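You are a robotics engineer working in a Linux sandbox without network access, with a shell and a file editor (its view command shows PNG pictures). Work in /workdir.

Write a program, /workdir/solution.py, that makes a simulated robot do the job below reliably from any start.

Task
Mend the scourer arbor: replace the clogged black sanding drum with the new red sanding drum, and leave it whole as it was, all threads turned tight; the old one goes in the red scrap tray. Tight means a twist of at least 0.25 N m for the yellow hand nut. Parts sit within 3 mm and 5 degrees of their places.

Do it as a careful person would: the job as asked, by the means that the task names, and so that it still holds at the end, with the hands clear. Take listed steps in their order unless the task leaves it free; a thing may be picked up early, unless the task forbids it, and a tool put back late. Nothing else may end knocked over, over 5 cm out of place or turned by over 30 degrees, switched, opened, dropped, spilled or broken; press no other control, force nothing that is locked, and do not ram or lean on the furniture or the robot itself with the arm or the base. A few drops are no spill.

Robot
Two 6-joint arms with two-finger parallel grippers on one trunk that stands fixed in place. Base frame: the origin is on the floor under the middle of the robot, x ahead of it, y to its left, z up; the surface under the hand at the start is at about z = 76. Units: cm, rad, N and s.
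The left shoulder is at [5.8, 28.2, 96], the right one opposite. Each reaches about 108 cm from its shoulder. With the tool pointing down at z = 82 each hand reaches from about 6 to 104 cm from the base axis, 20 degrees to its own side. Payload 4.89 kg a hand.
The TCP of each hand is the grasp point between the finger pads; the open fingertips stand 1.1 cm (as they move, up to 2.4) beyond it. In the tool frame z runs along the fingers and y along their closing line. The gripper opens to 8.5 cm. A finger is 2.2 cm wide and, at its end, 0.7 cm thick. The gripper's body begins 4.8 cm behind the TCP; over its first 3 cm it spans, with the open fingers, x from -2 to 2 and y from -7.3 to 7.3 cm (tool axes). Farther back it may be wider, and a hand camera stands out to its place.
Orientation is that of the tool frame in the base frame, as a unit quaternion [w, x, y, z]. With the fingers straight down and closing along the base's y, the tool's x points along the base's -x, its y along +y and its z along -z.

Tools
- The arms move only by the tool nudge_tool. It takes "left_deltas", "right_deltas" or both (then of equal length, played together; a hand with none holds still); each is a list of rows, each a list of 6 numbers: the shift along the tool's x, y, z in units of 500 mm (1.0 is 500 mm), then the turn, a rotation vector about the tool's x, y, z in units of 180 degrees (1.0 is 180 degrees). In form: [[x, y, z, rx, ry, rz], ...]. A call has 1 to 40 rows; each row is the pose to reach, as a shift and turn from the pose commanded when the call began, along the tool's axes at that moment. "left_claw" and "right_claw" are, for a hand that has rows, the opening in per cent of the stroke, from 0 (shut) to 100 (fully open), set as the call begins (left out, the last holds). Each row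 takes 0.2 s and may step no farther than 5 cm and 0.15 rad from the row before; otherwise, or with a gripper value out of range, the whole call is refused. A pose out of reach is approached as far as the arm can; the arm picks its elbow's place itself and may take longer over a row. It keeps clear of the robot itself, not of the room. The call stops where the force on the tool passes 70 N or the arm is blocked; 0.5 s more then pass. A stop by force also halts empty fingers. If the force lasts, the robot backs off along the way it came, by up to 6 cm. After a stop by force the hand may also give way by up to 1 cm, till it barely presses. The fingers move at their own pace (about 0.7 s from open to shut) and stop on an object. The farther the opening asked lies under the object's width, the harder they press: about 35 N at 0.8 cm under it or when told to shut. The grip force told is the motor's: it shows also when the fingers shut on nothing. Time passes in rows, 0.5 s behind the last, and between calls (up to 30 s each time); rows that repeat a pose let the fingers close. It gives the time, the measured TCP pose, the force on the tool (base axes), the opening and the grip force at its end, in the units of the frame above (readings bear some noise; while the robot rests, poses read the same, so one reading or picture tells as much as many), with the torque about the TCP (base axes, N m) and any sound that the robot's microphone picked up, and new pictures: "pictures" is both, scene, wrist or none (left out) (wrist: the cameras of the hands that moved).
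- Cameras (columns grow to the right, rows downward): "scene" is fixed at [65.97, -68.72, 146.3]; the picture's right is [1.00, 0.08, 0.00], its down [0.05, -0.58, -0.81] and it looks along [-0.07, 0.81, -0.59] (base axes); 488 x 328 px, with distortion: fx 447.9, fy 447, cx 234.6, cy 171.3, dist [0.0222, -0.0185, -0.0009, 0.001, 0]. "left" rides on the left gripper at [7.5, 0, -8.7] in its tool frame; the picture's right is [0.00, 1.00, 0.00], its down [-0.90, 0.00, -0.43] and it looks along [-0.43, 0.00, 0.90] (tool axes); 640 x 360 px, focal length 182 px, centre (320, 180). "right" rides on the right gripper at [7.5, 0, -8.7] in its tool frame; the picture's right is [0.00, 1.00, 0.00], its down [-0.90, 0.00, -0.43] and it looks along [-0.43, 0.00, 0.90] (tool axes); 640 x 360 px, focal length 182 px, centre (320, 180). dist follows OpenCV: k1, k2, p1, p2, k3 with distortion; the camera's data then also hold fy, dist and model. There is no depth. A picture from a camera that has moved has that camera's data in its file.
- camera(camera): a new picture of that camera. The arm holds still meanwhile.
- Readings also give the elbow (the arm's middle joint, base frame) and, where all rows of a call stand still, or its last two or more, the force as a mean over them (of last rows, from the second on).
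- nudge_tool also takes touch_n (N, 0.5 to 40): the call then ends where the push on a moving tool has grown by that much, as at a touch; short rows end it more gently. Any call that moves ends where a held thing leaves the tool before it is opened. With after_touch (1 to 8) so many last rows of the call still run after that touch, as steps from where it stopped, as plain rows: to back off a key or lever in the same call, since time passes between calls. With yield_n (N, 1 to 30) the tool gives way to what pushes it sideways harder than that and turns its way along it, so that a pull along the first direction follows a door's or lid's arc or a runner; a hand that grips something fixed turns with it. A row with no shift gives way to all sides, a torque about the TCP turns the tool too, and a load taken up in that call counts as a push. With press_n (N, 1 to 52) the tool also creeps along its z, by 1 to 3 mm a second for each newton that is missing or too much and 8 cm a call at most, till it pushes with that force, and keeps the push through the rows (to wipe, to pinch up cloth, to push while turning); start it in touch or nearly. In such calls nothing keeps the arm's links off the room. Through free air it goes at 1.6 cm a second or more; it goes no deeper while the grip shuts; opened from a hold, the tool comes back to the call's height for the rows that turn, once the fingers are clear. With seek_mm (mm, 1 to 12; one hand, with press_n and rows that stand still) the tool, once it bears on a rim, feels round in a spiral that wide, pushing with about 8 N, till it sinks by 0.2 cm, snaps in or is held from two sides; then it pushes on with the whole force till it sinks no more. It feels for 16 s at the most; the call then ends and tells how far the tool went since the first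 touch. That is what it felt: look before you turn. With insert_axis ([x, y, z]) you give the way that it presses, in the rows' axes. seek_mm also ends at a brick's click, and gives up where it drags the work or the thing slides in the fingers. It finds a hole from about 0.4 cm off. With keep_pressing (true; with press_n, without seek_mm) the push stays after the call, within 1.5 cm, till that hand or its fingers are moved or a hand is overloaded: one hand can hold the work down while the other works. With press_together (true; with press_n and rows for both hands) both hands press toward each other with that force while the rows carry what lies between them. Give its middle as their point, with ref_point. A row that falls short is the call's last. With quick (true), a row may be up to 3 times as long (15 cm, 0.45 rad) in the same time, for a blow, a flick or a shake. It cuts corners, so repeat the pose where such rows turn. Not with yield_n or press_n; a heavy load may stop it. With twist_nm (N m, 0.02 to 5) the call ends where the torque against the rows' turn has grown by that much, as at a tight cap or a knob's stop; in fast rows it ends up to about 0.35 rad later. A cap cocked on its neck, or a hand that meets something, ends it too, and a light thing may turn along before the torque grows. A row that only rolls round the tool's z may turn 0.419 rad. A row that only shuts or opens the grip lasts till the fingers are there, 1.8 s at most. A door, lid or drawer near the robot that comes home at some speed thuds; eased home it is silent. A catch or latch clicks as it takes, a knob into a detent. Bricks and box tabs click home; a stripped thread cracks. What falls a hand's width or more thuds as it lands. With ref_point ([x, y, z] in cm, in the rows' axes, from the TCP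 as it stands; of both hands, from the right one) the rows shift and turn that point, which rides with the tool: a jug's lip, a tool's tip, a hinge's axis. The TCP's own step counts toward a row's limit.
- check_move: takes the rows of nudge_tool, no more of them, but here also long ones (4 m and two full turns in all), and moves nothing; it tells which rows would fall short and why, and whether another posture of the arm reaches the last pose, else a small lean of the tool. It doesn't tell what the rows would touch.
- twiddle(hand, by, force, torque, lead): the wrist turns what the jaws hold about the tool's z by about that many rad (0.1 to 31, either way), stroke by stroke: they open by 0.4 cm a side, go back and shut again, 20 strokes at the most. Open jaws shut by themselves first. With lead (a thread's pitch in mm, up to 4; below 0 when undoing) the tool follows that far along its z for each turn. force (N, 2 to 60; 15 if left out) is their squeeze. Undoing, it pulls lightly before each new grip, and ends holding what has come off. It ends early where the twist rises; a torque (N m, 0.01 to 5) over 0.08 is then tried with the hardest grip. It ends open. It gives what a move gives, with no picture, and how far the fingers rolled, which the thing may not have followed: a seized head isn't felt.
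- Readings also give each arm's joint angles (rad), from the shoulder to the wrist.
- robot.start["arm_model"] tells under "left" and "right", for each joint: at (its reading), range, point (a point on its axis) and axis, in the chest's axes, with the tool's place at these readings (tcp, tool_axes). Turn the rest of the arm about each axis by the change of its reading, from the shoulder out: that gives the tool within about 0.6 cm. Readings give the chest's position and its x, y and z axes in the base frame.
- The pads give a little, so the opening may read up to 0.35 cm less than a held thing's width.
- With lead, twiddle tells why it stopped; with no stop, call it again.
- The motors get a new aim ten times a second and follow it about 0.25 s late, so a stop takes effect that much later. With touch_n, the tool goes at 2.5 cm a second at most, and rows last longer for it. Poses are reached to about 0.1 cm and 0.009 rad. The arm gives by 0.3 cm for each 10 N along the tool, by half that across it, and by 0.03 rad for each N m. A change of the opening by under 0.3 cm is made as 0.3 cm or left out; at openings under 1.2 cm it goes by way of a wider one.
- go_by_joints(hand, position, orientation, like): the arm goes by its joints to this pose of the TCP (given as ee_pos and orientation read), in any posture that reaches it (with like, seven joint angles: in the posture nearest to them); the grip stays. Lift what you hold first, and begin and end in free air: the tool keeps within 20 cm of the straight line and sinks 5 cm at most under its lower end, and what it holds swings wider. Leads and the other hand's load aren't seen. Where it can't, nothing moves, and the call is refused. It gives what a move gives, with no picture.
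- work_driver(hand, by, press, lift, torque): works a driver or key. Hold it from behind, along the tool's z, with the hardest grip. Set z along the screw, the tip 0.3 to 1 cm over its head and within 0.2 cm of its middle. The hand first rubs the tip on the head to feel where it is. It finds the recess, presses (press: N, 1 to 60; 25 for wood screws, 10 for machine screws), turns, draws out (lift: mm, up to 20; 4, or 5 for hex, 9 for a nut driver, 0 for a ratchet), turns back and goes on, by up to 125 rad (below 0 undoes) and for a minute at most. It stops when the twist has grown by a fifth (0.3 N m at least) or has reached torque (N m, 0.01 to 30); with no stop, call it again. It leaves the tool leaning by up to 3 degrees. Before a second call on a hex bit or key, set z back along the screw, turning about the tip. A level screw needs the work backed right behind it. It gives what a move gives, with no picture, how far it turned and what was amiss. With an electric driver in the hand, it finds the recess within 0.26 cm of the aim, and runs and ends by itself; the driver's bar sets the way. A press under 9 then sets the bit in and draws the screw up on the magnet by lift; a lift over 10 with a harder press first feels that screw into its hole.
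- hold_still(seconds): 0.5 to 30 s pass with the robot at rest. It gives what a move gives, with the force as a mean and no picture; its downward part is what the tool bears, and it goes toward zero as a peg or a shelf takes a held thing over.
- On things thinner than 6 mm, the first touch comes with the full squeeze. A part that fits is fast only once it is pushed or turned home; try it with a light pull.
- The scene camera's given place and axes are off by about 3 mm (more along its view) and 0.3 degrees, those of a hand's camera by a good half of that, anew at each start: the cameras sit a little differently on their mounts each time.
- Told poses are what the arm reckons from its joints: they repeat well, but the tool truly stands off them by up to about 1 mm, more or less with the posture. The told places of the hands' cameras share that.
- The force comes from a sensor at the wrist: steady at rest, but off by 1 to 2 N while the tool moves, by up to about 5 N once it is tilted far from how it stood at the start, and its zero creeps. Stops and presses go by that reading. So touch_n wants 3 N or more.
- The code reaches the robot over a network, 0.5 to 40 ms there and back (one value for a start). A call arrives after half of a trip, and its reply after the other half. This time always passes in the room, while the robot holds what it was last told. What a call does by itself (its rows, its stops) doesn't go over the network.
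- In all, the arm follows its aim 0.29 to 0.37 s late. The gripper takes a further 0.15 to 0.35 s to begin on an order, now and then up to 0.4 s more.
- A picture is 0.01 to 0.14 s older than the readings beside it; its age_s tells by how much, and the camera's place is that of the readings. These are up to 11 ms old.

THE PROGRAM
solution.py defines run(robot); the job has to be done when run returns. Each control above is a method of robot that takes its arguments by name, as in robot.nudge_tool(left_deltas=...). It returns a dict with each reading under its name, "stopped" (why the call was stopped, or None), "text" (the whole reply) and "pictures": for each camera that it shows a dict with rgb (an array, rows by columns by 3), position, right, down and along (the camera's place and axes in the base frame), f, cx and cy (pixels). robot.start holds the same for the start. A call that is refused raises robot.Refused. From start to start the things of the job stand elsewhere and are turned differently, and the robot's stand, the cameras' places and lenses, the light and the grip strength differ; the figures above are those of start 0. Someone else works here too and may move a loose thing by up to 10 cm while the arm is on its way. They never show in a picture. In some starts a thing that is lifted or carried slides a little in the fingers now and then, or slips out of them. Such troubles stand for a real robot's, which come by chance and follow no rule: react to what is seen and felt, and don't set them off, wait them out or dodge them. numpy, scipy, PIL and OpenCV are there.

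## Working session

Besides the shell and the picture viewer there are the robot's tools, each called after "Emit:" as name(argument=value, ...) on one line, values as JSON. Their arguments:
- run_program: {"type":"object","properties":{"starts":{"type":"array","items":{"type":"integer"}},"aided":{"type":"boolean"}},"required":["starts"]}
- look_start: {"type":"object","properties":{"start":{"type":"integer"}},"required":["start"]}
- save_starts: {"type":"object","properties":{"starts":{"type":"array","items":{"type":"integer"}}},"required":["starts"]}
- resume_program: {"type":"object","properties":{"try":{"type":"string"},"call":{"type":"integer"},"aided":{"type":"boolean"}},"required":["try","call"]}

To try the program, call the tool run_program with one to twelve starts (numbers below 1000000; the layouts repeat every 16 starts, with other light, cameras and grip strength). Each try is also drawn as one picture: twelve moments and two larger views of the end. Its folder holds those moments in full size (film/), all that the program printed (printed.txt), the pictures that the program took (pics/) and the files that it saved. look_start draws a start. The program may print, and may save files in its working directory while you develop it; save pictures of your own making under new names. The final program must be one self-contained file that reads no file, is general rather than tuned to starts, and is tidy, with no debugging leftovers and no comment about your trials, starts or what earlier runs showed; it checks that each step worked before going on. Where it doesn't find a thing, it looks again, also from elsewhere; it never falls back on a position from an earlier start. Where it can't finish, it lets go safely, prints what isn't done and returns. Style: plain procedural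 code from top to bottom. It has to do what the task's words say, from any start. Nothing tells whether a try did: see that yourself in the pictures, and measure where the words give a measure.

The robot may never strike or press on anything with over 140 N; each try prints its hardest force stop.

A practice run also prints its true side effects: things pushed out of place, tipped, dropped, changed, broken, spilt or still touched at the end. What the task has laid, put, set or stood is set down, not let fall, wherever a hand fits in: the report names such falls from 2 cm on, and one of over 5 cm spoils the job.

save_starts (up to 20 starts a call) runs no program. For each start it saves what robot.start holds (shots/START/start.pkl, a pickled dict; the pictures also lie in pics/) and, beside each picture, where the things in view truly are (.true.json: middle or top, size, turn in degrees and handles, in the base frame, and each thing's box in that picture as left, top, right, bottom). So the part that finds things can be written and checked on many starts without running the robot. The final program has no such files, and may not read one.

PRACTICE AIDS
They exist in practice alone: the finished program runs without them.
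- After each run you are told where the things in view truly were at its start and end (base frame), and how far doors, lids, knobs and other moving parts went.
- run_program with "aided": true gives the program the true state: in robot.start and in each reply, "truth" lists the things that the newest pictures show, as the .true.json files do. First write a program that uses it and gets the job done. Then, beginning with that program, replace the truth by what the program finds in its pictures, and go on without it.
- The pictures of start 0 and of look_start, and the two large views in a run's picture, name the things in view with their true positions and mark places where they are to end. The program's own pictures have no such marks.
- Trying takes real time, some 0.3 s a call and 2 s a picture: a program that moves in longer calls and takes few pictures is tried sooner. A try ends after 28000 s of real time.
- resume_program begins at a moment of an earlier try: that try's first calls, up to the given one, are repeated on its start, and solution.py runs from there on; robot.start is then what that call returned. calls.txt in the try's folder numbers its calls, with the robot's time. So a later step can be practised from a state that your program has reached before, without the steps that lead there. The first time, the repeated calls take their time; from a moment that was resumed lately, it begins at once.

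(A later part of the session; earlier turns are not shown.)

```bash
cd /workdir && wc -l dev/main.py && sed -n 1,330p dev/main.py
```

```text
994 dev/main.py
"""Mends the scourer arbor with the right arm.

The nut and the parts under it are taken off and parked on the bench, the clogged drum goes
into the scrap tray, and the stack is rebuilt on the new drum and screwed tight.
Lengths are in cm and angles in degrees. A part's place is the middle of its foot.
"""
import itertools

import cv2
import numpy as np
from scipy import ndimage
from scipy.optimize import least_squares
from scipy.spatial.transform import Rotation

UP = np.array([0.0, 0.0, 1.0])
BENCH = 76.0
SHOULDER = np.array([5.8, -28.2])
REACH_CENTRE, REACH = np.array([6.0, -42.0, 0.0]), 87.0  # the circle in which the wrist moves freely
WOOD = np.array([0.17, -0.29, 4.7])  # log red/green, log blue/green and log brightness
ROD = 16.3  # height of the rod's end and of the tight nut's top
THREAD_START = 15.3  # height of the nut's foot where its thread begins to bite
SEATED = 0.9  # a part seen less than this over its seat is taken to rest on it
PITCH_MM = 1.5
TWIST = 0.4
OPEN = 8.5
HOVER = 4.5
TRIES = 9

# A posture is the hand's yaw and tilt. The low parts are held aslant, so the rod passes the palm.
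UPRIGHT = (-90.0, 0.0)
SLANTED = (-90.0, 45.0)
LEAN = -25.0  # this tilt keeps the wrist off the arbor when a part lies at its foot
QUARTER_TURN = (-35.0, 55.0)  # between these tilts the hand can swing close to the bench

# seat: height of the foot on the arbor. rims: radii of the edges on the top face. bands: radii
# and colours on the top face. low: height of the fingertips over the foot. squeeze: how far the
# jaws are set under the width; little for soft parts, whose hole would close up.
NUT = dict(width=3.8, height=1.9, seat=14.4, rims=(1.81, 0.55), bands=((1.2, "yellow"),), hole=(0.05, 0.25),
           posture=UPRIGHT, low=0.45, squeeze=1.0)
FLANGE = dict(width=4.2, height=1.0, seat=13.4, rims=(2.02, 0.65), bands=((1.4, "dark"),), hole=(-0.5, -0.2),
              posture=UPRIGHT, low=0.22, squeeze=1.0)
FELT = dict(width=5.6, height=2.0, seat=11.4, rims=(2.6, 0.6), bands=((1.3, "pale"), (2.1, "pale")), hole=(0.05, 0.25),
            posture=UPRIGHT, low=0.3, squeeze=0.5)
SPACER = dict(width=3.2, height=1.2, rims=(1.57, 0.62), bands=((1.1, "pale"),), hole=(0.05, 0.25), low=0.22, squeeze=1.0)
DRUM = dict(width=5.6, height=3.0, seat=3.6, posture=SLANTED, low=0.3)
PARTS = {
    "nut": NUT,
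    "nut's hub": dict(NUT, rims=(1.1, 0.55)),  # it shows only when the nut lies upside down
    "flange": FLANGE,
    "felt bob": FELT,
    "upper spacer": dict(SPACER, seat=10.2, posture=UPRIGHT),
    "blue drum": dict(DRUM, width=5.0, height=2.4, seat=7.8, rims=(1.57, 2.12, 0.6),
                      bands=((1.95, "blue"),), hole=(0.05, 0.2), squeeze=0.5),
    "lower spacer": dict(SPACER, seat=6.6, posture=SLANTED),
    "old drum": dict(DRUM, rims=(2.45, 0.65), bands=((1.2, "dark"), (2.1, "dark")), hole=(-0.5, -0.2), squeeze=1.0),
    "new drum": dict(DRUM, rims=(1.84, 2.38, 0.6), bands=((2.25, "red"),), hole=(0.05, 0.2), squeeze=0.5),
}
KNOB = 1.25  # thickness of the nut's knurled part, above its hub
KEPT = ["nut", "flange", "felt bob", "upper spacer", "blue drum", "lower spacer"]
TRAY_RADIUS, TRAY_HEIGHT, TRAY_FLOOR = 8.0, 3.0, 0.4
PLATE_HEIGHT = 1.0
PARKING_RING = 15.0  # parts wait about this far from the arbor, which leaves room around its plate
UNKNOWN_HEIGHT = 12.0  # assumed for whatever stands beyond the part of the bench that was seen
FINGER_ROW = 203  # the fingers show below this row of the hand camera's picture
HELD_ROW = 172  # and a held drum below this one
VIEWPOINTS = [(-4, -10, 32), (-4, 14, 30), (4, -24, 28), (3, 4, 27), (-12, -2, 32)]

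now = {}


class Trouble(Exception):
    """A step didn't work; it can be tried again after a new look."""


class Failed(Exception):
    """The job can't be finished."""


# ---------------------------------------------------------------- moving

def call(control, **arguments):
    now["reply"] = getattr(now["robot"], control)(**arguments)
    return now["reply"]


def pose(hand="right"):
    w, x, y, z = now["reply"][hand + "_orientation"]
    return np.array(now["reply"][hand + "_ee_pos"], float), Rotation.from_quat([x, y, z, w]).as_matrix()


def tool_axes(posture):
    return Rotation.from_euler("ZY", posture, degrees=True).as_matrix() @ np.diag([-1.0, 1.0, -1.0])


def read_posture():
    """The hand's yaw, counted on past a half turn as the wrist is wound, and its tilt."""
    axes = pose()[1]
    joints = now["reply"]["right_joint angles"]
    yaw = np.degrees(np.arctan2(-axes[0, 1], axes[1, 1]))
    yaw += 360 * round((np.degrees(joints[0] - joints[-1]) - yaw) / 360)
    return np.array([yaw, np.degrees(np.arctan2(axes[2, 0], -axes[2, 2]))])


def fingertip(opening):
    """How far the fingertips stand beyond the TCP; they swing forward as they close."""
    return np.sqrt(5.67 ** 2 - (opening / 2 - 0.55) ** 2) - 3.2


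def gripping():
    return now["reply"]["right_grip_force"] > 1.2 and now["reply"]["right_gripper_width"] > 2.5


def play(rows, **options):
    """Runs rows on the right arm. Tells whether they ended at a touch that was asked for."""
    stopped = call("nudge_tool", right_deltas=[list(map(float, row)) for row in rows], **options)["stopped"]
    if "left the tool" in (stopped or ""):
        call("hold_still", seconds=1.5)
    if now["held"] and not gripping():
        raise Trouble("it slipped out of the fingers")
    if stopped and not options.keys() & {"touch_n", "press_n", "twist_nm", "right_claw"}:
        raise Trouble("the arm was stopped on its way")
    return bool(stopped)


def move(target, posture, step=3.5):
    """Goes in a straight line to a place of the TCP, turning the hand on the way."""
    for _ in range(6):
        start, axes = pose()
        begin = read_posture()
        turn = np.array(posture) - begin
        count = int(max(np.linalg.norm(target - start) / step, np.linalg.norm(turn) / 7.5)) + 1
        rows = []
        for share in np.arange(1, min(count, 22) + 1) / count:
            rotation = Rotation.from_matrix(axes.T @ tool_axes(begin + share * turn))
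            rows.append(np.r_[axes.T @ (target - start) * share / 50, rotation.as_rotvec() / np.pi])
        play(rows + rows[-1:])
        if count <= 22:
            return


def shift(way, step, **options):
    """Shifts the hand without turning it. Tells whether it ended at a touch."""
    count = min(int(np.linalg.norm(way) / step) + 1, 38)
    rows = [np.r_[pose()[1].T @ way * k / count / 50, 0, 0, 0] for k in range(1, count + 1)]
    return play(rows + rows[-1:], **options)


def set_jaws(opening):
    now["held"] = None
    play(np.zeros((4, 6)), right_claw=float(np.clip(100 * opening / OPEN, 0, 100)))


def clear_left_arm():
    start, axes = pose("left")
    way = axes.T @ (np.array([30.0, 40.0, BENCH + 46]) - start)
    count = int(np.linalg.norm(way) / 3.5) + 1
    call("nudge_tool", left_deltas=[[*(way * k / count / 50), 0, 0, 0] for k in range(1, count + 1)])


# ---------------------------------------------------------------- keeping clear of things

def hand_points(opening):
    """Points that fill slices through the fingers, the palm, the camera and the wrist (tool axes)."""
    half = opening / 2
    slices = [(fingertip(opening), -1.1, 1.1, half + 0.7), (-1.5, -1.3, 1.3, half + 1.8),
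              (-4.8, -2, 2, half + 3.1), (-8, -2, 2, half + 3.1), (-8, -5.6, 9.7, 3.8),
              (-12, -5.6, 9.7, 3.8), (-17, -5, 5, 5), (-23, -5, 5, 5)]
    return np.array([(x, y, z) for z, back, front, side in slices
                     for x in np.linspace(back, front, int(front - back) // 2 + 2)
                     for y in np.linspace(-side, side, 7)])


def cells_of(places):
    """Where places lie in the maps of the bench."""
    return tuple(np.clip(np.round(places - now["arbor"])[..., :2].astype(int) + 60, 0, 120).T)


def from_plate(places):
    """How far places lie outside the outline of the arbor's plate; below zero on it."""
    axes, sides = now["plate"]
    return (np.abs((places - now["arbor"])[..., :2] @ axes) - sides / 2).max(axis=-1)


def intrusions(tcp, posture, opening, margin, but=None):
    """For each point of the hand, how deep it would lie under the top of something near it."""
    points = tcp + hand_points(opening) @ tool_axes(posture).T
    heights = np.where(now["free"][cells_of(points)], -np.inf, UNKNOWN_HEIGHT)
    heights[from_plate(points) < margin] = PLATE_HEIGHT
    discs = [(now["arbor"], 2.8, ROD)]
    discs += [(place, PARTS[name]["width"] / 2, PARTS[name]["height"])
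              for name, place in now["places"].items() if name != but]
    if now["tray"] is not None and but != "tray":
        discs.append((now["tray"], TRAY_RADIUS - margin, TRAY_HEIGHT))
    for centre, radius, height in discs:
        near = np.linalg.norm(points[:, :2] - centre[:2], axis=1) < radius + margin
        heights[near] = np.maximum(heights[near], height)
    return now["arbor"][2] + heights - points[:, 2]


def travel(target, posture):
    """Goes up as far as is needed to clear everything on the way, across, and down."""
    start, begin = pose()[0], read_posture()
    opening = now["reply"]["right_gripper_width"]
    level = now["arbor"][2] + HOVER + 2
    for share in np.linspace(0, 1, 25):
        tcp = np.r_[start[:2] + share * (target - start)[:2], level]
        level += max(0, 2.7 + intrusions(tcp, begin + share * (posture - begin), opening, 2.0).max())
    step = 2.2 if now["held"] else 3.5
    if level > start[2] + 0.3:
        shift(UP * (level - start[2]), step)
    if level > target[2] + 0.3:
        move(np.r_[target[:2], level], posture, step)
    move(target, posture, step)


def grip_offset(name, tilt):
    """Where the foot of a well held part is, from the TCP, in the tool's axes."""
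    part = PARTS[name]
    tip = np.array([-1.1 * tilt / 45, 0.0, fingertip(part["width"])])
    height = part["low"] + (1.1 - abs(tip[0])) * np.sin(np.radians(abs(tilt)))
    return tip - tool_axes((0, tilt)).T @ UP * height


def grip_point(name, place, posture):
    return place - tool_axes(posture) @ grip_offset(name, posture[1])


def crowding(name, place, posture, but=None):
    """Zero where the arm reaches a part at this place and the open hand has room around it."""
    tcp = grip_point(name, place, posture)
    stretch = distance(tcp - 28 * tool_axes(posture)[:, 2], REACH_CENTRE) - REACH
    depths = intrusions(tcp, posture, PARTS[name]["width"] + 2, 0.8, but or name)
    return np.maximum(depths + 0.5, 0).sum() + 50 * max(stretch, 0)


def postures_at(place, tilt):
    """The postures of one tilt that the wrist can take at a place, the usual one first."""
    bearing = np.degrees(np.arctan2(place[1] - SHOULDER[1], place[0] - SHOULDER[0]))
    yaws = [-90, -105, -120, -135] if tilt > 10 else sorted(range(-180, 211, 15), key=lambda yaw: abs(yaw + 90))
    return [(float(yaw), tilt) for yaw in yaws if abs(yaw - bearing) < 162]


def free_yaw(name, place, tilts):
    """A yaw at which the hand has room around a part in each of these tilts, or None."""
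    return next((yaw for yaw, _ in postures_at(place, max(tilts))
                 if all(crowding(name, place, (yaw, tilt)) == 0 for tilt in tilts)), None)


def parking_spots(name, tilts):
    """A few bare spots near the arbor, each with a yaw at which the hand has room there in these tilts."""
    arbor = now["arbor"]
    spots = grid(arbor, 30, 1.0)
    disc = np.vstack([ring(radius, 0, 20) for radius in (1, 2.5, 4, 5)])
    spots = spots[share_of(now["overview"], "wood", spots, disc) > 0.93]
    spots = spots[(distance(spots, REACH_CENTRE) < REACH) & (from_plate(spots) > 4.5)]
    costs = np.abs(distance(spots, arbor) - PARKING_RING) - 5 * np.sqrt(now["inland"][cells_of(spots)])
    for place in now["places"].values():
        costs += 8 * np.maximum(9.5 - distance(spots, place), 0)
    chosen = []
    for spot in spots[np.argsort(costs)]:
        if all(distance(spot, other) > 8 for other, _ in chosen) and (yaw := free_yaw(name, spot, tilts)) is not None:
            chosen.append((spot, yaw))
            if len(chosen) == 3:
                break
    return chosen


# ---------------------------------------------------------------- seeing

def ramp(values, zero, one):
    return np.clip((values - zero) / (one - zero), 0, 1)


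def distance(places, place):
    return np.linalg.norm((places - place)[..., :2], axis=-1)


def ring(radius, height, count=16):
    angles = np.arange(count) * 2 * np.pi / count
    return np.c_[radius * np.cos(angles), radius * np.sin(angles), np.full(count, float(height))]


def grid(centre, span, step):
    offsets = np.arange(-span, span + step / 2, step)
    return centre + np.stack(np.meshgrid(offsets, offsets, [0.0], indexing="ij"), -1).reshape(-1, 3)


def placed_camera(picture, mount):
    """A picture's camera, corrected by a shift and a turn of its mount."""
    axes = np.array([picture["right"], picture["down"], picture["along"]], float)
    return dict(position=picture["position"] + mount[:3] @ axes,
                axes=Rotation.from_rotvec(mount[3:]).as_matrix() @ axes,
                focal=picture["f"], centre=np.array([picture["cx"], picture["cy"]]))


def analyse(picture):
    """A picture's camera, its edges, and how well each pixel fits each colour of the job."""
    rgb = cv2.GaussianBlur(picture["rgb"].astype(np.float32), (0, 0), 0.5)
    logs = np.log(rgb + 4)
    tint = np.dstack([logs[..., 0] - logs[..., 1], logs[..., 2] - logs[..., 1], logs.mean(axis=2)])
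    red, blue, light = np.moveaxis(tint - now["wood"].astype(np.float32), 2, 0)
    grey = ramp(blue - red, 0.14, 0.26) * ramp(red, -0.42, -0.32) * ramp(red, 0.2, 0.1)
    wood = ramp(np.abs(blue - red - 0.15 * light), 0.32, 0.24) * ramp(np.abs(red), 0.2, 0.13)
    colours = dict(wood=wood,
                   yellow=ramp(blue, -0.14, -0.3) * ramp(np.abs(red), 0.28, 0.18),
                   red=ramp(red, 0.2, 0.38),
                   blue=ramp(blue - red, 0.8, 1.05),
                   teal=ramp(red, -0.24, -0.32) * ramp(blue, 0.15, 0.28) * ramp(blue, 0.65, 0.55),
                   pale=grey * ramp(light, -0.4, -0.12), dark=grey * ramp(light, -0.12, -0.35),
                   light=light, tint=tint)
    slopes = [cv2.Sobel(np.sqrt(rgb + 10), -1, *order, ksize=1) / 2 for order in ((1, 0), (0, 1))]
    return dict(placed_camera(picture, now["mount"]), picture=picture, colours=colours, slopes=slopes)


def look():
    return analyse(now["robot"].camera(camera="right")["pictures"]["right"])


def project(view, points):
    local = (points - view["position"]) @ view["axes"].T
    return view["focal"] * local[..., :2] / np.maximum(local[..., 2:], 1e-3) + view["centre"]


def sample(image, pixels):
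    """An image's values at a table of pixel positions; zero outside it."""
    pixels = np.clip(pixels - 0.5, -9, 9999).astype(np.float32)
    return np.concatenate([cv2.remap(image, pixels[k:k + 30000], None, cv2.INTER_LINEAR)
                           for k in range(0, len(pixels), 30000)])
```

```bash
cd /workdir && sed -n 330,680p dev/main.py
```

```text
def share_of(view, colour, places, points):
    """For each place, the mean of a colour over points that are given from that place."""
    return sample(view["colours"][colour], project(view, places[:, None] + points)).mean(axis=1)


def hide_fingers(view):
    for colour in view["colours"].values():
        colour[FINGER_ROW:] = 0
    return view


def face_match(view, name, places):
    """For each place, how well the picture shows the colours of the part's top face there."""
    part = PARTS[name]
    return np.min([share_of(view, colour, places, ring(radius, part["height"]))
                   for radius, colour in part["bands"]], axis=0)


def rim_strength(view, name, places):
    """For each place and each point on the part's rims, the slope of the picture across the rim."""
    part = PARTS[name]
    points = np.vstack([ring(radius, part["height"], round(28 * radius)) for radius in part["rims"]])
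    middle = places.mean(axis=0)
    along = project(view, middle + points + 0.01 * np.cross(UP, points)) - project(view, middle + points)
    along /= np.linalg.norm(along, axis=1, keepdims=True)
    pixels = project(view, places[:, None] + points)
    across = sample(view["slopes"][0], pixels) * along[:, 1:] - sample(view["slopes"][1], pixels) * along[:, :1]
    return np.linalg.norm(across, axis=2)


def fit_part(view, name, guess, span, depth=0.0):
    """The place near a guess, and within depth of its height, where the rims lie best on the edges."""
    sight = guess + UP * PARTS[name]["height"] - view["position"]
    ways = np.array([[1, 0, 0], [0, 1, 0], 5 * sight / abs(sight[2])])
    step, sideways, deep = 0.08, round(span / 0.08), round(depth / 0.4)
    place = guess
    for _ in range(4):
        offsets = itertools.product(*[range(-count, count + 1) for count in (sideways, sideways, deep)])
        places = place + step * np.array(list(offsets)) @ ways
        place = places[np.sqrt(rim_strength(view, name, places)).mean(axis=1).argmax()]
        step, sideways, deep = step / 2.2, 2, 2 if depth else 0
    return place if (rim_strength(view, name, place[None]) > 0.3).mean() > 0.6 else None


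def on_ground(places):
    """The same places at the height of the bench, the arbor's plate or the tray's floor."""
    heights = PLATE_HEIGHT * (from_plate(places) < 0) + TRAY_FLOOR * in_tray(places)
    return np.c_[places[:, :2], now["arbor"][2] + heights]


def find_loose(view, name, places):
    """The best of these places for a part lying flat, by its face, its hole and the ground around, or None."""
    part = PARTS[name]
    places = on_ground(places)
    places = places[(face_match(view, name, places) > 0.6) & (distance(places, now["arbor"]) > 2.5)]
    if len(places) == 0:
        return None

    def on_ring(colour, radius, height=part["height"]):
        return sample(view["colours"][colour], project(view, places[:, None] + ring(radius, height)))

    band = on_ring("tint", part["bands"][-1][0])
    own = band.mean(axis=1, keepdims=True)
    uneven = np.linalg.norm(band - own, axis=2).mean(axis=1)
    outline = ramp(np.linalg.norm(on_ring("tint", part["width"] / 2 + 0.6) - own, axis=2), 0.08, 0.2).mean(axis=1)
    darker = np.sort(on_ring("light", 1.1), axis=1)[:, 2] - on_ring("light", 0.15).mean(axis=1)
    grounds = [("wood", True), ("teal", from_plate(places) < 4)]
    if now["tray"] is not None:
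        grounds.append(("red", distance(places, now["tray"]) < 12))
    ground = np.max([on_ring(colour, part["width"] / 2 + 0.6, height).T * near
                     for colour, near in grounds for height in (0, part["height"])], axis=0).mean(axis=0)
    scores = (face_match(view, name, places) * ramp(darker, *part["hole"]) * ramp(outline, 0.55, 0.85)
              * ramp(ground, 0.5, 0.8) * ramp(uneven, 0.4, 0.2))
    best = np.argmax(scores + 0.1 * darker - 0.3 * uneven)
    return places[best] if scores[best] > 0.5 else None


def find_on_rod(view, name, highest):
    """The part's place on the arbor's rod, up to a height, or None."""
    heights = np.arange(PARTS[name]["seat"] - 0.3, highest, 0.05)
    places = now["arbor"] + heights[:, None] * UP
    strength = rim_strength(view, name, places)
    scores = np.sqrt(strength).mean(axis=1) * (face_match(view, name, places) > 0.62)
    best = scores.argmax()
    return places[best] if scores[best] > 0 and (strength[best] > 0.3).mean() > 0.5 else None


def colour_map(view, colour, height, step):
    """Where a colour is, seen from above at a height, on a grid around the arbor; and that grid."""
    places = grid(now["arbor"] + UP * height, 60, step)
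    places = places.reshape(round(np.sqrt(len(places))), -1, 3)
    return sample(view["colours"][colour], project(view, places)) > 0.5, places


def largest_patch(view, colour, height, step):
    seen, places = colour_map(view, colour, height, step)
    labels = ndimage.label(ndimage.binary_opening(seen))[0]
    largest = 1 + np.bincount(labels.ravel(), minlength=2)[1:].argmax()
    return ndimage.binary_fill_holes(labels == largest), places


def find_askew(view, name):
    """Patches on the bench with the part's colour and size, however it lies.

    Gives the place of each and, for a part on its side, the hand's yaw that spans its width.
    """
    part, eye = PARTS[name], view["position"]
    seen, places = colour_map(view, part["bands"][-1][1], 1.5, 0.2)
    known = [(now["arbor"] + UP * z, 2.8 if z < part["seat"] else 0.7) for z in range(3, 17)]
    known += [(place + UP * PARTS[other]["height"], PARTS[other]["width"] / 2)
              for other, place in now["places"].items() if other != name]
    for centre, radius in known:
        scale = (places[0, 0, 2] - eye[2]) / (centre[2] - eye[2])
        seen &= distance(places, eye + scale * (centre - eye)) > scale * radius + 0.2
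    labels, count = ndimage.label(ndimage.binary_opening(ndimage.binary_fill_holes(seen), iterations=2))
    found = []
    for label in range(1, count + 1):
        middle, sides, turn = cv2.minAreaRect(places[labels == label][:, :2].astype(np.float32))
        place = np.r_[middle, now["arbor"][2]]
        fits = 0.8 < max(sides) / part["width"] < 1.3 and min(sides) > 0.7 * part["height"]
        if fits and now["inland"][cells_of(place)] > 2:
            on_side = min(sides) < (part["width"] + part["height"]) / 2
            found.append((place, turn + 90 * (sides[0] > sides[1]) if on_side else None))
    return found


def note_tray(view, last_row=FINGER_ROW):
    """Renews the tray's place and the hand's yaw that spans its length, if it shows whole above a row."""
    patch, places = largest_patch(view, "red", TRAY_HEIGHT / 2, 0.25)
    if patch.any():
        centre, sides, turn = cv2.minAreaRect(places[patch][:, :2].astype(np.float32))
        pixels = project(view, places[patch])
        whole = pixels.min() > 2 and pixels[:, 0].max() < 638 and pixels[:, 1].max() < last_row - 2
        if whole and 8.5 < min(sides) and 11.5 < max(sides) < 19:
            now["tray"], now["tray yaw"] = np.r_[centre, now["arbor"][2]], turn + 90 * (sides[0] > sides[1])


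def in_tray(places):
    return now["tray"] is not None and distance(places, now["tray"]) < 4.5


def find_arbor(views):
    """The arbor's rough place, from its plate, its blue drum and its nut, or None."""
    places = grid(np.array([60.0, 0.0, BENCH]), 45, 0.75)
    scores = [share_of(view, "teal", places, ring(4.3, PLATE_HEIGHT))
              + share_of(view, "yellow", places, ring(1.1, ROD, 8))
              + share_of(view, "blue", places, ring(1.0, 9.0, 8)) / 2
              + share_of(view, "wood", places, ring(9.5, 0)) / 2 for view in views]
    best = np.sum(scores, axis=0).argmax()
    return places[best] if np.max(scores, axis=0)[best] > 1.25 else None


# ---------------------------------------------------------------- measuring the arbor and the bench

def locate_arbor():
    """Finds the arbor roughly, confirms it from above, and takes the bench's colour from that picture."""
    guess = find_arbor([analyse(picture) for picture in now["robot"].start["pictures"].values()])
    stands = itertools.cycle([(55, -15), (45, 5), (68, -5), (40, -25), (60, 15)])
    for _ in range(8):
        move(np.r_[next(stands), BENCH + 34] if guess is None else guess + VIEWPOINTS[0], (0, 0))
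        view = hide_fingers(look())
        earlier, guess = guess, find_arbor([view])
        if earlier is not None and guess is not None and distance(guess, earlier) < 5:
            around = np.vstack([ring(radius, 0, 40) for radius in (9, 11, 13)])
            now["wood"] = np.median(sample(view["colours"]["tint"], project(view, guess + around[None]))[0], axis=0)
            now["arbor"] = guess
            return
    raise Failed("the arbor was not found")


def sight_nut(target, posture, span):
    """Looks at the tight nut from a pose. Gives the picture and the nut's place by that picture."""
    for aside in (0, 0.6, -0.6):
        move(target + (aside, aside, abs(aside)), posture)
        view = look()
        places = grid(now["arbor"] + UP * PARTS["nut"]["seat"], span, 0.15)
        match = face_match(view, "nut", places)
        nut = fit_part(view, "nut", places[match >= 0.9 * match.max()].mean(axis=0), 0.6, 0.4 * span)
        if nut is not None:
            return view, nut
    raise Failed("the nut was not seen on the arbor")


def measure_arbor():
    """Feels the nut's height, and sights it from several sides to learn how the camera sits on the hand."""
    seat = UP * PARTS["nut"]["seat"]
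    for height, span in ((27, 4), (23, 1.5)):
        now["arbor"] = sight_nut(now["arbor"] + UP * height, (0, 0), span)[1] - seat
    set_jaws(1.6)
    move(now["arbor"] + UP * (ROD + 5.5), (0, 0))
    if not (feel_down(4, force=3) or feel_down(4, force=3)):
        raise Failed("the nut was not felt")
    now["arbor"][2] = pose()[0][2] - fingertip(1.6) - ROD
    shift(UP * 2.5, 1.5)
    set_jaws(OPEN)
    sights = [sight_nut(now["arbor"] + UP * (ROD + 4.5), (yaw, 0), 1) for yaw in (80, 0, -90)]
    for posture in (SLANTED, UPRIGHT):
        for height in (3.5, 0.3):
            sights.append(sight_nut(grip_point("nut", now["arbor"] + seat + UP * height, posture), posture, 1))
        shift(UP * 3.5, 2)
    top = UP * PARTS["nut"]["height"]
    pixels = [project(view, nut + top) for view, nut in sights]

    def misfits(unknown):
        centre, mount = unknown[:3], unknown[3:]
        errors = [project(placed_camera(view["picture"], mount), centre + top) - pixel
                  for (view, _), pixel in zip(sights, pixels)]
        return np.r_[np.ravel(errors) / 0.4, mount[:3] / 0.2, mount[3:] / 0.004,
                     (centre - now["arbor"] - seat)[2] / 0.04]

    solved = least_squares(misfits, np.r_[now["arbor"] + seat, np.zeros(6)], loss="soft_l1", f_scale=2).x
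    now["mount"] = solved[3:]
    now["arbor"][:2] = solved[:2]
    for posture, (view, _) in ((SLANTED, sights[-3]), (UPRIGHT, sights[-1])):
        nut = fit_part(analyse(view["picture"]), "nut", now["arbor"] + seat, 0.5)
        if nut is None:
            raise Failed("the views of the nut don't agree")
        now["rod"][posture] = nut - seat


def map_bench():
    """Notes the plate's outline, where the bench is free of tall things, and how far inside its edges a place is."""
    move(now["arbor"] + VIEWPOINTS[0], (0, 0))
    view = hide_fingers(look())
    teal, places = colour_map(view, "teal", PLATE_HEIGHT, 0.25)
    offsets = (places - now["arbor"])[ndimage.binary_opening(teal) & (distance(places, now["arbor"]) < 9)]
    if len(offsets) < 300:
        raise Failed("the arbor's plate was not seen")
    _, sides, turn = cv2.minAreaRect(offsets[:, :2].astype(np.float32))
    now["plate"] = Rotation.from_euler("z", turn, degrees=True).as_matrix()[:2, :2], np.array(sides) + 0.3
    bench = largest_patch(view, "wood", 0, 1.0)[0]
    now["free"] = np.maximum.accumulate(bench[::-1], axis=0)[::-1]
    now["inland"] = ndimage.distance_transform_edt(bench)


def on_bench(view):
    """The places of a fine grid that the picture shows to lie on the bench."""
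    bench, places = largest_patch(view, "wood", 0, 0.35)
    near = ndimage.distance_transform_edt(~bench) * 0.35 < 2
    return places[near | in_tray(places)]


def find_parts(view, name):
    """Renews the places of the loose parts from a picture. Tells whether it shows the named part."""
    places = now["places"]
    found = {other: find_loose(view, other, grid(place, 1.4, 0.35)) for other, place in places.items()}
    places.update({other: place for other, place in found.items() if place is not None})
    for other in dict.fromkeys([name, *places] if now["on rod"] is None else places):
        if found.get(other) is None:
            spots = on_bench(view)
            for third, place in places.items():
                spots = spots[distance(spots, place) < 13 if third == other else distance(spots, place) > 3.2]
            found[other] = find_loose(view, other, spots)
            if found[other] is not None:
                places[other] = found[other]
    return now["on rod"] is not None or found[name] is not None


def tried_at(place):
    """The yaws of the grips that have been tried at a place for the present part."""
    return [yaw for earlier, yaw in now["tried"] if distance(earlier, place) < 2]


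def survey(name):
    """Finds the tray and the loose parts anew, and looks from more places until it sees the named part."""
    now.update({"on rod": None, "askew": False})
    views = []
    for viewpoint in VIEWPOINTS:
        travel(now["arbor"] + viewpoint, (0, 0))
        if now["reply"]["right_gripper_width"] < OPEN - 0.5:
            set_jaws(OPEN)
        views.append(hide_fingers(look()))
        note_tray(views[-1])
        if len(views) == 1:
            now["overview"] = views[0]
            if name not in now["places"] and len(tried_at(now["arbor"])) < 3:
                now["on rod"] = find_on_rod(views[0], name, PARTS[name]["seat"] + 1.3)
        if find_parts(views[-1], name) and now["tray"] is not None:
            return
    if now["tray"] is None:
        raise Failed("the tray was not found")
    patches = np.array([place for view in views for place, _ in find_askew(view, name)]).reshape(-1, 3)
    votes = [(distance(patches, place) < 2).sum() for place in patches]
    if max(votes, default=0) > 1:
        now["places"][name], now["askew"] = patches[np.argmax(votes)], True
        return
    now["places"].pop(name, None)
    now["on rod"] = find_on_rod(views[0], name, ROD + 0.5)
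    if now["on rod"] is None:
        raise Failed(f"the {name} was not found")


# ---------------------------------------------------------------- handling a part

def held_place():
    tcp, axes = pose()
    return tcp + axes @ now["offset"]


def close_on(name, place):
    part = PARTS[name]
    for _ in range(2):
        set_jaws(part["width"] - part["squeeze"])
        if gripping() and now["reply"]["right_gripper_width"] < part["width"] + 0.4:
            tcp, axes = pose()
            now["held"], now["offset"] = name, axes.T @ (place - tcp) * (1, 0, 1)
            now["level"] = 5.0 * round(read_posture()[1] / 5)  # the hand's tilt at which the part lies flat
            now["places"].pop(name, None)
            return
    set_jaws(part["width"] + 1.5)
    raise Trouble("the fingers did not close on it")


def see_grip():
    """Sees where the held part sits between the fingers. Tells whether it was seen."""
    view, expected = look(), held_place()
    seen = fit_part(view, now["held"], expected, 1.2, 1.6)
    if seen is None:
        return False
    sight = seen + UP * PARTS[now["held"]]["height"] - view["position"]
    sight /= -sight[2]
    level = seen + sight * (seen[2] - expected[2])
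    # Seen from the side, a slide down the fingers shows as a shift; from above, only in the part's size.
    if np.linalg.norm(sight[:2]) > 0.4:
        slide, least = (expected - level)[:2] @ sight[:2] / (sight[:2] @ sight[:2]), 0.33
    else:
        slide, least = expected[2] - seen[2], 0.9
    tcp, axes = pose()
    now["offset"] = axes.T @ (level + sight * slide * (abs(slide) > least) - tcp)
    return True


def feel_down(way, step=0.12, force=3.5):
    """Lowers the hand by way or until it touches. Tells whether it touched."""
    return way > 0.02 and shift(-UP * way, step, touch_n=force)


def hover_over(name, posture):
    """Brings the open hand over a part that lies flat. Gives the picture from there and the part's exact place."""
    place = now["places"][name]
    now["tried"].append((place, posture[0]))
    travel(grip_point(name, place, posture) + UP * HOVER, posture)
    set_jaws(PARTS[name]["width"] + 2)
    view = look()
    place = find_loose(view, name, grid(place, 2, 0.2))
    place = None if place is None else fit_part(view, name, place, 0.6)
    if place is None:
        raise Trouble("it is not where it was seen")
    return view, place
```

```bash
cd /workdir && sed -n 680,1100p dev/main.py; cat dev/tail.py; cat dev/inject.py; cat dev/tr.sh
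```

```text
def grasp(name, place, target, posture):
    """Comes down to a place of the TCP and closes the fingers on a part there."""
    move(target + UP * (HOVER - 1), posture)
    if feel_down(pose()[0][2] - target[2], 0.35, 5):
        raise Trouble("the fingers met something on the way down")
    close_on(name, place)


def pick(name, place, posture):
    """Takes a part off the bench with a grip that is true enough to fit it."""
    grasp(name, place, grip_point(name, place, posture), posture)
    shift(UP * 1.5, 0.5)
    if not see_grip() or np.linalg.norm(now["offset"] - grip_offset(name, posture[1])) > 0.6:
        raise Trouble("it sits badly in the fingers")


def gather(name):
    """Takes up a loose part by feel, however it lies, after a look from straight above."""
    width, rough = PARTS[name]["width"], now["places"][name]
    travel(rough + (0, -7.5, ROD + 5), UPRIGHT)
    patches = [patch for patch in find_askew(hide_fingers(look()), name) if distance(patch[0], rough) < 3]
    place, across = min(patches, key=lambda patch: distance(patch[0], rough), default=(rough, None))
    on_side = across is not None
    if in_tray(place) and not on_side:
        across = now["tray yaw"]

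    def apart(yaw, other):
        return abs((yaw - other + 90) % 180 - 90)

    def cost(posture):
        repeats = sum(apart(posture[0], yaw) < 25 for yaw in tried_at(place))
        return crowding(name, place, posture) + 4 * repeats + (0 if across is None else apart(posture[0], across))

    tilts = (0.0, LEAN) if on_side else (0.0, LEAN, SLANTED[1])
    posture = min((posture for tilt in tilts for posture in postures_at(place, tilt)), key=cost)
    now["tried"].append((place, posture[0]))
    travel(grip_point(name, place, posture) + UP * (HOVER + 3), posture)
    set_jaws(width + 2.4)
    feel_down(HOVER + 4.5, 0.25, 4)
    shift(UP * (fingertip(width) - fingertip(width + 2.4) + 0.2), 0.5)
    close_on(name, np.r_[place[:2], (pose()[0] + tool_axes(posture) @ grip_offset(name, posture[1]))[2]])
    if on_side:
        now["level"] = SLANTED[1]
    shift(UP * 3.5, 0.5)


def set_down(place, posture, play_room, leeway):
    """Lowers the held part onto a place and lets go. Keeps hold and tells so if it touches too early."""
    name = now["held"]
    travel(place + UP * HOVER - tool_axes(posture) @ now["offset"], posture)
    see_grip()
    touched = feel_down(held_place()[2] - place[2] - 0.8, 0.4) or feel_down(2.5)
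    if not touched or held_place()[2] - place[2] > leeway:
        shift(UP * 3, 1)
        return False
    now["places"][name], now["tried"] = np.r_[held_place()[:2], place[2]], []
    set_jaws(PARTS[name]["width"] + play_room)
    shift(UP * HOVER, 1.5)
    return True


def park(later=()):
    """Puts the held part down where the hand will have room to take it again, also in the later tilts."""
    name, tilt = now["held"], now["level"]
    spots = parking_spots(name, {tilt, PARTS[name]["posture"][1], *later})
    for (spot, yaw), leeway in zip(itertools.cycle(spots), (0.9, 2.0, 3.5)):
        if set_down(spot, (yaw, tilt), 1.6, leeway):
            return
    raise Failed(f"no place was found to put the {name} down")


def turn_nut_over(place):
    """Rights the upturned nut by two quarter turns, standing it on its rim between them."""
    yaw = free_yaw("nut", place, QUARTER_TURN)
    if yaw is None:
        gather("nut")
        park(QUARTER_TURN)
        return
    begin, end = [(yaw, tilt) for tilt in QUARTER_TURN]
    heights = KNOB / 2, NUT["width"] / 2, NUT["height"] - KNOB / 2
    for corner, before, after in zip((0.8, -0.7), heights, heights[1:]):
        # The knob's middle is held near the corner of the pads that comes closest to the bench.
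        knob = np.array([corner, 0, fingertip(NUT["width"]) - 0.25])
        target = place + UP * before - tool_axes(begin) @ knob
        travel(target + UP * HOVER, begin)
        grasp("nut", place, target, begin)
        shift(UP * 3, 0.5)
        move(place + UP * (after + 2.5) - tool_axes(end) @ knob, end, 1.0)
        if not feel_down(3.5):
            raise Trouble("it did not come to rest on the bench")
        set_jaws(NUT["width"] + 2)
        shift(UP * HOVER, 1.5)
    now["tried"] = []


def scrap():
    """Sets the held drum into the tray, after a last look at the tray from close by."""
    tilt = now["level"]
    travel(now["tray"] + (0, -12, ROD + 5), (-90, tilt))
    note_tray(look(), HELD_ROW)
    place = now["tray"] + UP * TRAY_FLOOR
    posture = min(postures_at(place, tilt), key=lambda posture: crowding("old drum", place, posture, "tray"))
    if tilt != 0 and crowding("old drum", place, posture, "tray") > 0:
        park()
    elif set_down(place, posture, 0.8, 1.2):
        now["scrapped"] = True
    else:
        raise Trouble("it did not come to rest on the tray's floor")


def seen_seated(name):
    return now["on rod"] is not None and now["on rod"][2] - now["arbor"][2] < PARTS[name]["seat"] + SEATED


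def grip_on_rod(name):
    part = PARTS[name]
    posture, rod = part["posture"], now["rod"][part["posture"]]
    place = rod + UP * (part["seat"] if seen_seated(name) else now["on rod"][2] - rod[2])
    target = grip_point(name, place, posture)
    now["tried"].append((place, posture[0]))
    travel(grip_point(name, rod + UP * (ROD + 2), posture), posture)
    set_jaws(part["width"] + 2)
    if feel_down(pose()[0][2] - target[2] - 0.6, 0.5, 5) or feel_down(pose()[0][2] - target[2], 0.15, 5):
        if pose()[0][2] > target[2] + 0.25:
            raise Trouble("the fingers met something on the way down")
    close_on(name, place)


def lift_off_rod():
    """Draws the held part up off the rod. Tells whether it came free."""
    way = now["arbor"][2] + ROD + 1 - held_place()[2]
    return way < 0 or not shift(UP * way, 0.45, touch_n=12)


def aim_at_rod(name):
    """Brings the held part's hole over the end of the rod."""
    posture = PARTS[name]["posture"]
    over = now["rod"][posture] + UP * (ROD + 0.7)
    travel(over + UP * 2 - tool_axes(posture) @ now["offset"], posture)
    for _ in range(4):
        if not see_grip():
            raise Trouble("it is not seen between the fingers")
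        miss = over - held_place()
        if np.linalg.norm(miss[:2]) < 0.04 and abs(miss[2]) < 0.5:
            return
        shift(miss, 1)


def thread_on(name):
    """Lowers the held part along the rod until it rests, feeling for the hole where it catches."""
    height = THREAD_START if name == "nut" else PARTS[name]["seat"]
    rest = now["arbor"][2] + height
    stages = ((max(ROD - 3 - height, 0.7), 0.13), (0.7, 0.4), (-2.0, 0.12))
    gap = np.inf
    for _ in range(6):
        if not any(feel_down(held_place()[2] - rest - until, step) for until, step in stages):
            raise Trouble("it met nothing on the way down")
        earlier, gap = gap, held_place()[2] - rest
        if gap < 0.35:
            return
        if gap > earlier - 0.8:
            break
        play(np.zeros((3, 6)), press_n=7, seek_mm=4, insert_axis=[float(v) for v in pose()[1].T @ -UP])
    if gap > 1.6 or name == "nut":
        raise Trouble("it does not slide down the rod")


def unscrew():
    for _ in range(5):
        if call("twiddle", hand="right", by=-31, lead=-PITCH_MM, force=30)["stopped"]:
            break
    close_on("nut", now["rod"][UPRIGHT] + UP * THREAD_START)


def tighten():
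    """Screws the nut down, then turns it on by hair's breadths and notes the twist that it bears."""
    now["held"] = None
    for _ in range(5):
        if call("twiddle", hand="right", by=31, lead=PITCH_MM, force=30, torque=TWIST)["stopped"]:
            break
    idle = now["reply"]["right_wrist_torque"][2]
    close_on("nut", now["rod"][UPRIGHT] + UP * PARTS["nut"]["seat"])
    for _ in range(40):
        now["twist"] = call("hold_still", seconds=0.5)["right_wrist_torque"][2] - idle
        if now["twist"] > 0.33:
            return
        play([[0, 0, 0, 0, 0, 0.004 / np.pi]] * 2)


def let_go():
    """Puts down whatever is still held, as safely as can be, and lifts the hand."""
    for _ in range(3):
        name, now["held"] = now["held"], None
        try:
            call("hold_still", seconds=1.5)
            if name and gripping():
                now["held"] = name
                on_rod = distance(held_place(), now["arbor"]) < 2
                if lift_off_rod() if on_rod else held_place()[2] > now["arbor"][2] + 2.5:
                    park()
                else:
                    feel_down(ROD, 0.4)
                    set_jaws(PARTS[name]["width"] + 1.6)
            shift(UP * 3, 1)
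            return
        except Trouble:
            continue


# ---------------------------------------------------------------- the job

def take_off(name):
    if now["on rod"] is None:
        gather(name)
    else:
        grip_on_rod(name)
        if name == "nut":
            unscrew()
        if not lift_off_rod():
            raise Trouble("it binds on the rod")
    if name == "old drum":
        scrap()
    else:
        park()


def is_off(name):
    if name not in now["places"]:
        return False
    if name == "old drum":
        # One that fell into the tray is taken up and set down properly, if the fingers can get at it.
        return in_tray(now["places"][name]) and (now["scrapped"] or len(now["tried"]) > 2)
    return from_plate(now["places"][name]) > PARTS[name]["width"] / 2 + 0.5 and not now["askew"]


def fetch(name):
    """Brings a loose part over the rod and tells so; one that lies badly for that is only laid out anew."""
    place, tilt = now["places"][name], PARTS[name]["posture"][1]
    yaw = free_yaw(name, place, [tilt])
    if yaw is None or tried_at(place) or not is_off(name):
        take_off(name)
        return False
    view, place = hover_over(name, (yaw, tilt))
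    if name == "nut" and (upturned := fit_part(view, "nut's hub", place, 0.8)) is not None:
        turn_nut_over(upturned)
        return False
    pick(name, place, (yaw, tilt))
    aim_at_rod(name)
    return True


def put_on(name):
    if now["on rod"] is None:
        if not fetch(name):
            return
    elif name == "nut" or seen_seated(name):
        grip_on_rod(name)
    else:
        take_off(name)
        return
    thread_on(name)
    if name == "nut":
        tighten()
    set_jaws(PARTS[name]["width"] + 1.6)
    now["fitted"] = name


def is_on(name):
    """Whether the part has been both felt and seen on its seat, and the nut is tight."""
    return now["fitted"] == name and seen_seated(name) and (name != "nut" or now["twist"] > 0.3)


def work_on(name, action, is_done):
    """Repeats an action on a part, each time after a new look, until a look shows it done."""
    now["tried"] = []
    for _ in range(TRIES):
        survey(name)
        if is_done(name):
            return
        try:
            action(name)
        except Trouble as trouble:
            print(f"The {name}: {trouble}. Looking again.")
            let_go()
    survey(name)
    if not is_done(name):
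        raise Failed(f"the {name} could not be brought to its place")


def run(robot):
    now.clear()
    now.update(robot=robot, reply=robot.start, wood=WOOD, mount=np.zeros(6), rod={}, places={},
               tried=[], tray=None, held=None, fitted=None, scrapped=False, twist=0.0)
    steps = [(f"take off the {name}", name, take_off, is_off) for name in KEPT]
    steps.append(("put the old drum in the tray", "old drum", take_off, is_off))
    steps += [(f"fit the {name}", name, put_on, is_on) for name in ["new drum"] + KEPT[::-1]]
    steps.append(("see that the old drum is in the tray", "old drum", take_off, is_off))
    try:
        clear_left_arm()
        locate_arbor()
        measure_arbor()
        map_bench()
        survey("new drum")
        while steps:
            work_on(*steps[0][1:])
            steps.pop(0)
        print(f"Done: the arbor is whole, its nut bears {now['twist']:.2f} N m, and the old drum is in the tray.")
    except (Failed, Trouble, robot.Refused) as reason:
        print(f"Stopped: {reason}. Not done: {'; '.join(step[0] for step in steps)}.")
        try:
            let_go()
        except (Failed, robot.Refused) as reason:
            print(f"The hand could not let go: {reason}.")


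# ---- development only: tracing
import functools as _ft, os as _os
np.set_printoptions(precision=2, suppress=True, linewidth=200)
_log = open("trace.txt", "w")
_count = [0]
def _say(*a):
    print(f"{now['reply']['t']:6.0f}", *a, file=_log, flush=True)
def _rel(x):
    if isinstance(x, np.ndarray) and x.shape == (3,) and "arbor" in now and x[2] > 50: return x - now["arbor"]
    return x
def _short(x):
    if isinstance(x, dict): return "view"
    if isinstance(x, np.ndarray) and x.size > 6: return f"<{len(x)}>"
    if isinstance(x, (tuple, list)): return "(" + " ".join(_short(y) for y in x) + ")"
    if isinstance(x, float): return f"{x:.2f}"
    return str(_rel(x)) if not callable(x) else x.__name__
def _wrap(name, enter=False):
    f = globals()[name]
    @_ft.wraps(f)
    def g(*a, **k):
        if enter: _say("==", name, _short(a))
        r = f(*a, **k)
        if not enter: _say("  ", name, _short(a), "->", _short(r))
        return r
    globals()[name] = g
for _n in "fit_part find_on_rod find_askew parking_spots feel_down".split(): _wrap(_n)
for _n in "take_off put_on gather hover_over pick turn_nut_over set_down scrap grip_on_rod aim_at_rod thread_on unscrew tighten let_go lift_off_rod".split(): _wrap(_n, True)
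_call, _look, _survey, _measure, _see = call, look, survey, measure_arbor, see_grip
def call(control, **k):
    r = _call(control, **k)
    heard = [l for l in r["text"].split("\n") if l.startswith("heard")]
    if r["stopped"] or heard or control == "twiddle" or "press_n" in k or "right_claw" in k or (k.get("right_deltas") and len(k["right_deltas"]) == 2 and k["right_deltas"][0][:5] == [0] * 5):
        _say("   call", control, [x for x in k if "deltas" not in x], _rel(pose()[0]), "F", r.get("right_mean force", r["right_ft_force"]), "Tz", r["right_wrist_torque"][2], "w", r["right_gripper_width"], "g", r["right_grip_force"], (r["stopped"] or "")[:130], heard or "", r.get("fingers rolled", ""))
    return r
def look():
    import pickle
    r = now["robot"].camera(camera="right")
    p = r["pictures"]["right"]
    _count[0] += 1
    d = dict(p, truth=r.get("truth"), now={k: v for k, v in now.items() if k not in ("robot", "reply", "overview")}, tcp=pose())
    pickle.dump(d, open(f"p{_count[0]:03d}.pkl", "wb"))
    now["truth"] = r.get("truth")
    _say("   look", _count[0])
    return analyse(p)
def _true(name):
    key = {"upper spacer": "spacer", "lower spacer": "spacer", "old drum": "black", "new drum": "new red", "blue drum": "blue", "felt bob": "felt"}.get(name, name)
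    return [(np.array(t["centre"]) - UP * PARTS[name]["height"] / 2 - now["arbor"], t.get("tilt")) for t in now["truth"] or [] if key in t["name"] and "size" in t]
def survey(name):
    try: _survey(name)
    finally: _say("survey", name, "rod", _rel(now["on rod"]), "tray", _rel(now["tray"]), {k: tuple(np.round(_rel(v)[:2], 1).tolist()) for k, v in now["places"].items()}, _true(name) or "")
def measure_arbor():
    _measure()
    _say("arbor", now["arbor"], "mount", now["mount"] * [1, 1, 1, 57, 57, 57], {k: v - now["arbor"] for k, v in now["rod"].items()}, "wood", now["wood"])
def see_grip():
    r = _see()
    _say("   grip", r, "off-nominal", pose()[1] @ (now["offset"] - grip_offset(now["held"], now["level"])), "at", _rel(held_place()), _true(now["held"]) or "")
    return r


# ---- development only: parts are laid somewhere else than the program believes; extra views
_rng = np.random.default_rng()
_park, _work = park, work_on
_done = set()
def park(later=()):
    name, tilt, A = now["held"], now["level"], now["arbor"]
    if name not in _done and _rng.random() < 0.7:
        _done.add(name)
        planned = parking_spots(name, {tilt})[0][0]
        free = now["free"]; now["free"] = free.copy(); now["free"][:78, 25:80] = True
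        r = PARTS[name]["width"] / 2
        for _ in range(300):
            a = _rng.uniform(0, 2 * np.pi); spot = planned + _rng.uniform(7, 10) * np.array([np.cos(a), np.sin(a), 0])
            if not (-19 + r < spot[0] - A[0] < 16.5 - r and -33 < spot[1] - A[1] < 19): continue
            if from_plate(spot) < r + 0.7 or any(distance(spot, p) < r + PARTS[o]["width"] / 2 + 0.7 for o, p in now["places"].items()): continue
            yaw = free_yaw(name, spot, [tilt])
            if yaw is not None:
                _say("INJECT moved", name, _rel(planned), _rel(spot))
                ok = set_down(spot, (yaw, tilt), 1.6, 0.9)
                now["free"] = free
                if ok:
                    now["places"][name] = planned
                    return
                break
        now["free"] = free
    return _park(later)
def work_on(name, action, is_done):
    _work(name, action, is_done)
    if _rng.random() < 0.35:
        for viewpoint in VIEWPOINTS[1:]:
            travel(now["arbor"] + viewpoint, (0, 0)); look()
#!/bin/bash
# usage: tr.sh run from to
awk -v a=$2 -v b=$3 '$1>=a && $1<=b' runs/$1/trace.txt | grep -v "find_on_rod" | sed 's/stopped in row [0-9]* (right hand)://; s/the force on the tool changed.*/TOUCH/; s/tray \[[^]]*\] //; s/array//g; s/call nudge_tool//; s/  */ /g' | cut -c1-${4:-220}
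```

```bash
cd /workdir && ls runs/019; grep -n "blocked" runs/019/*/trace.txt | cut -c1-330 | head -40
```

```text
ls: cannot access 'runs/019': No such file or directory
grep: runs/019/*/trace.txt: No such file or directory
```

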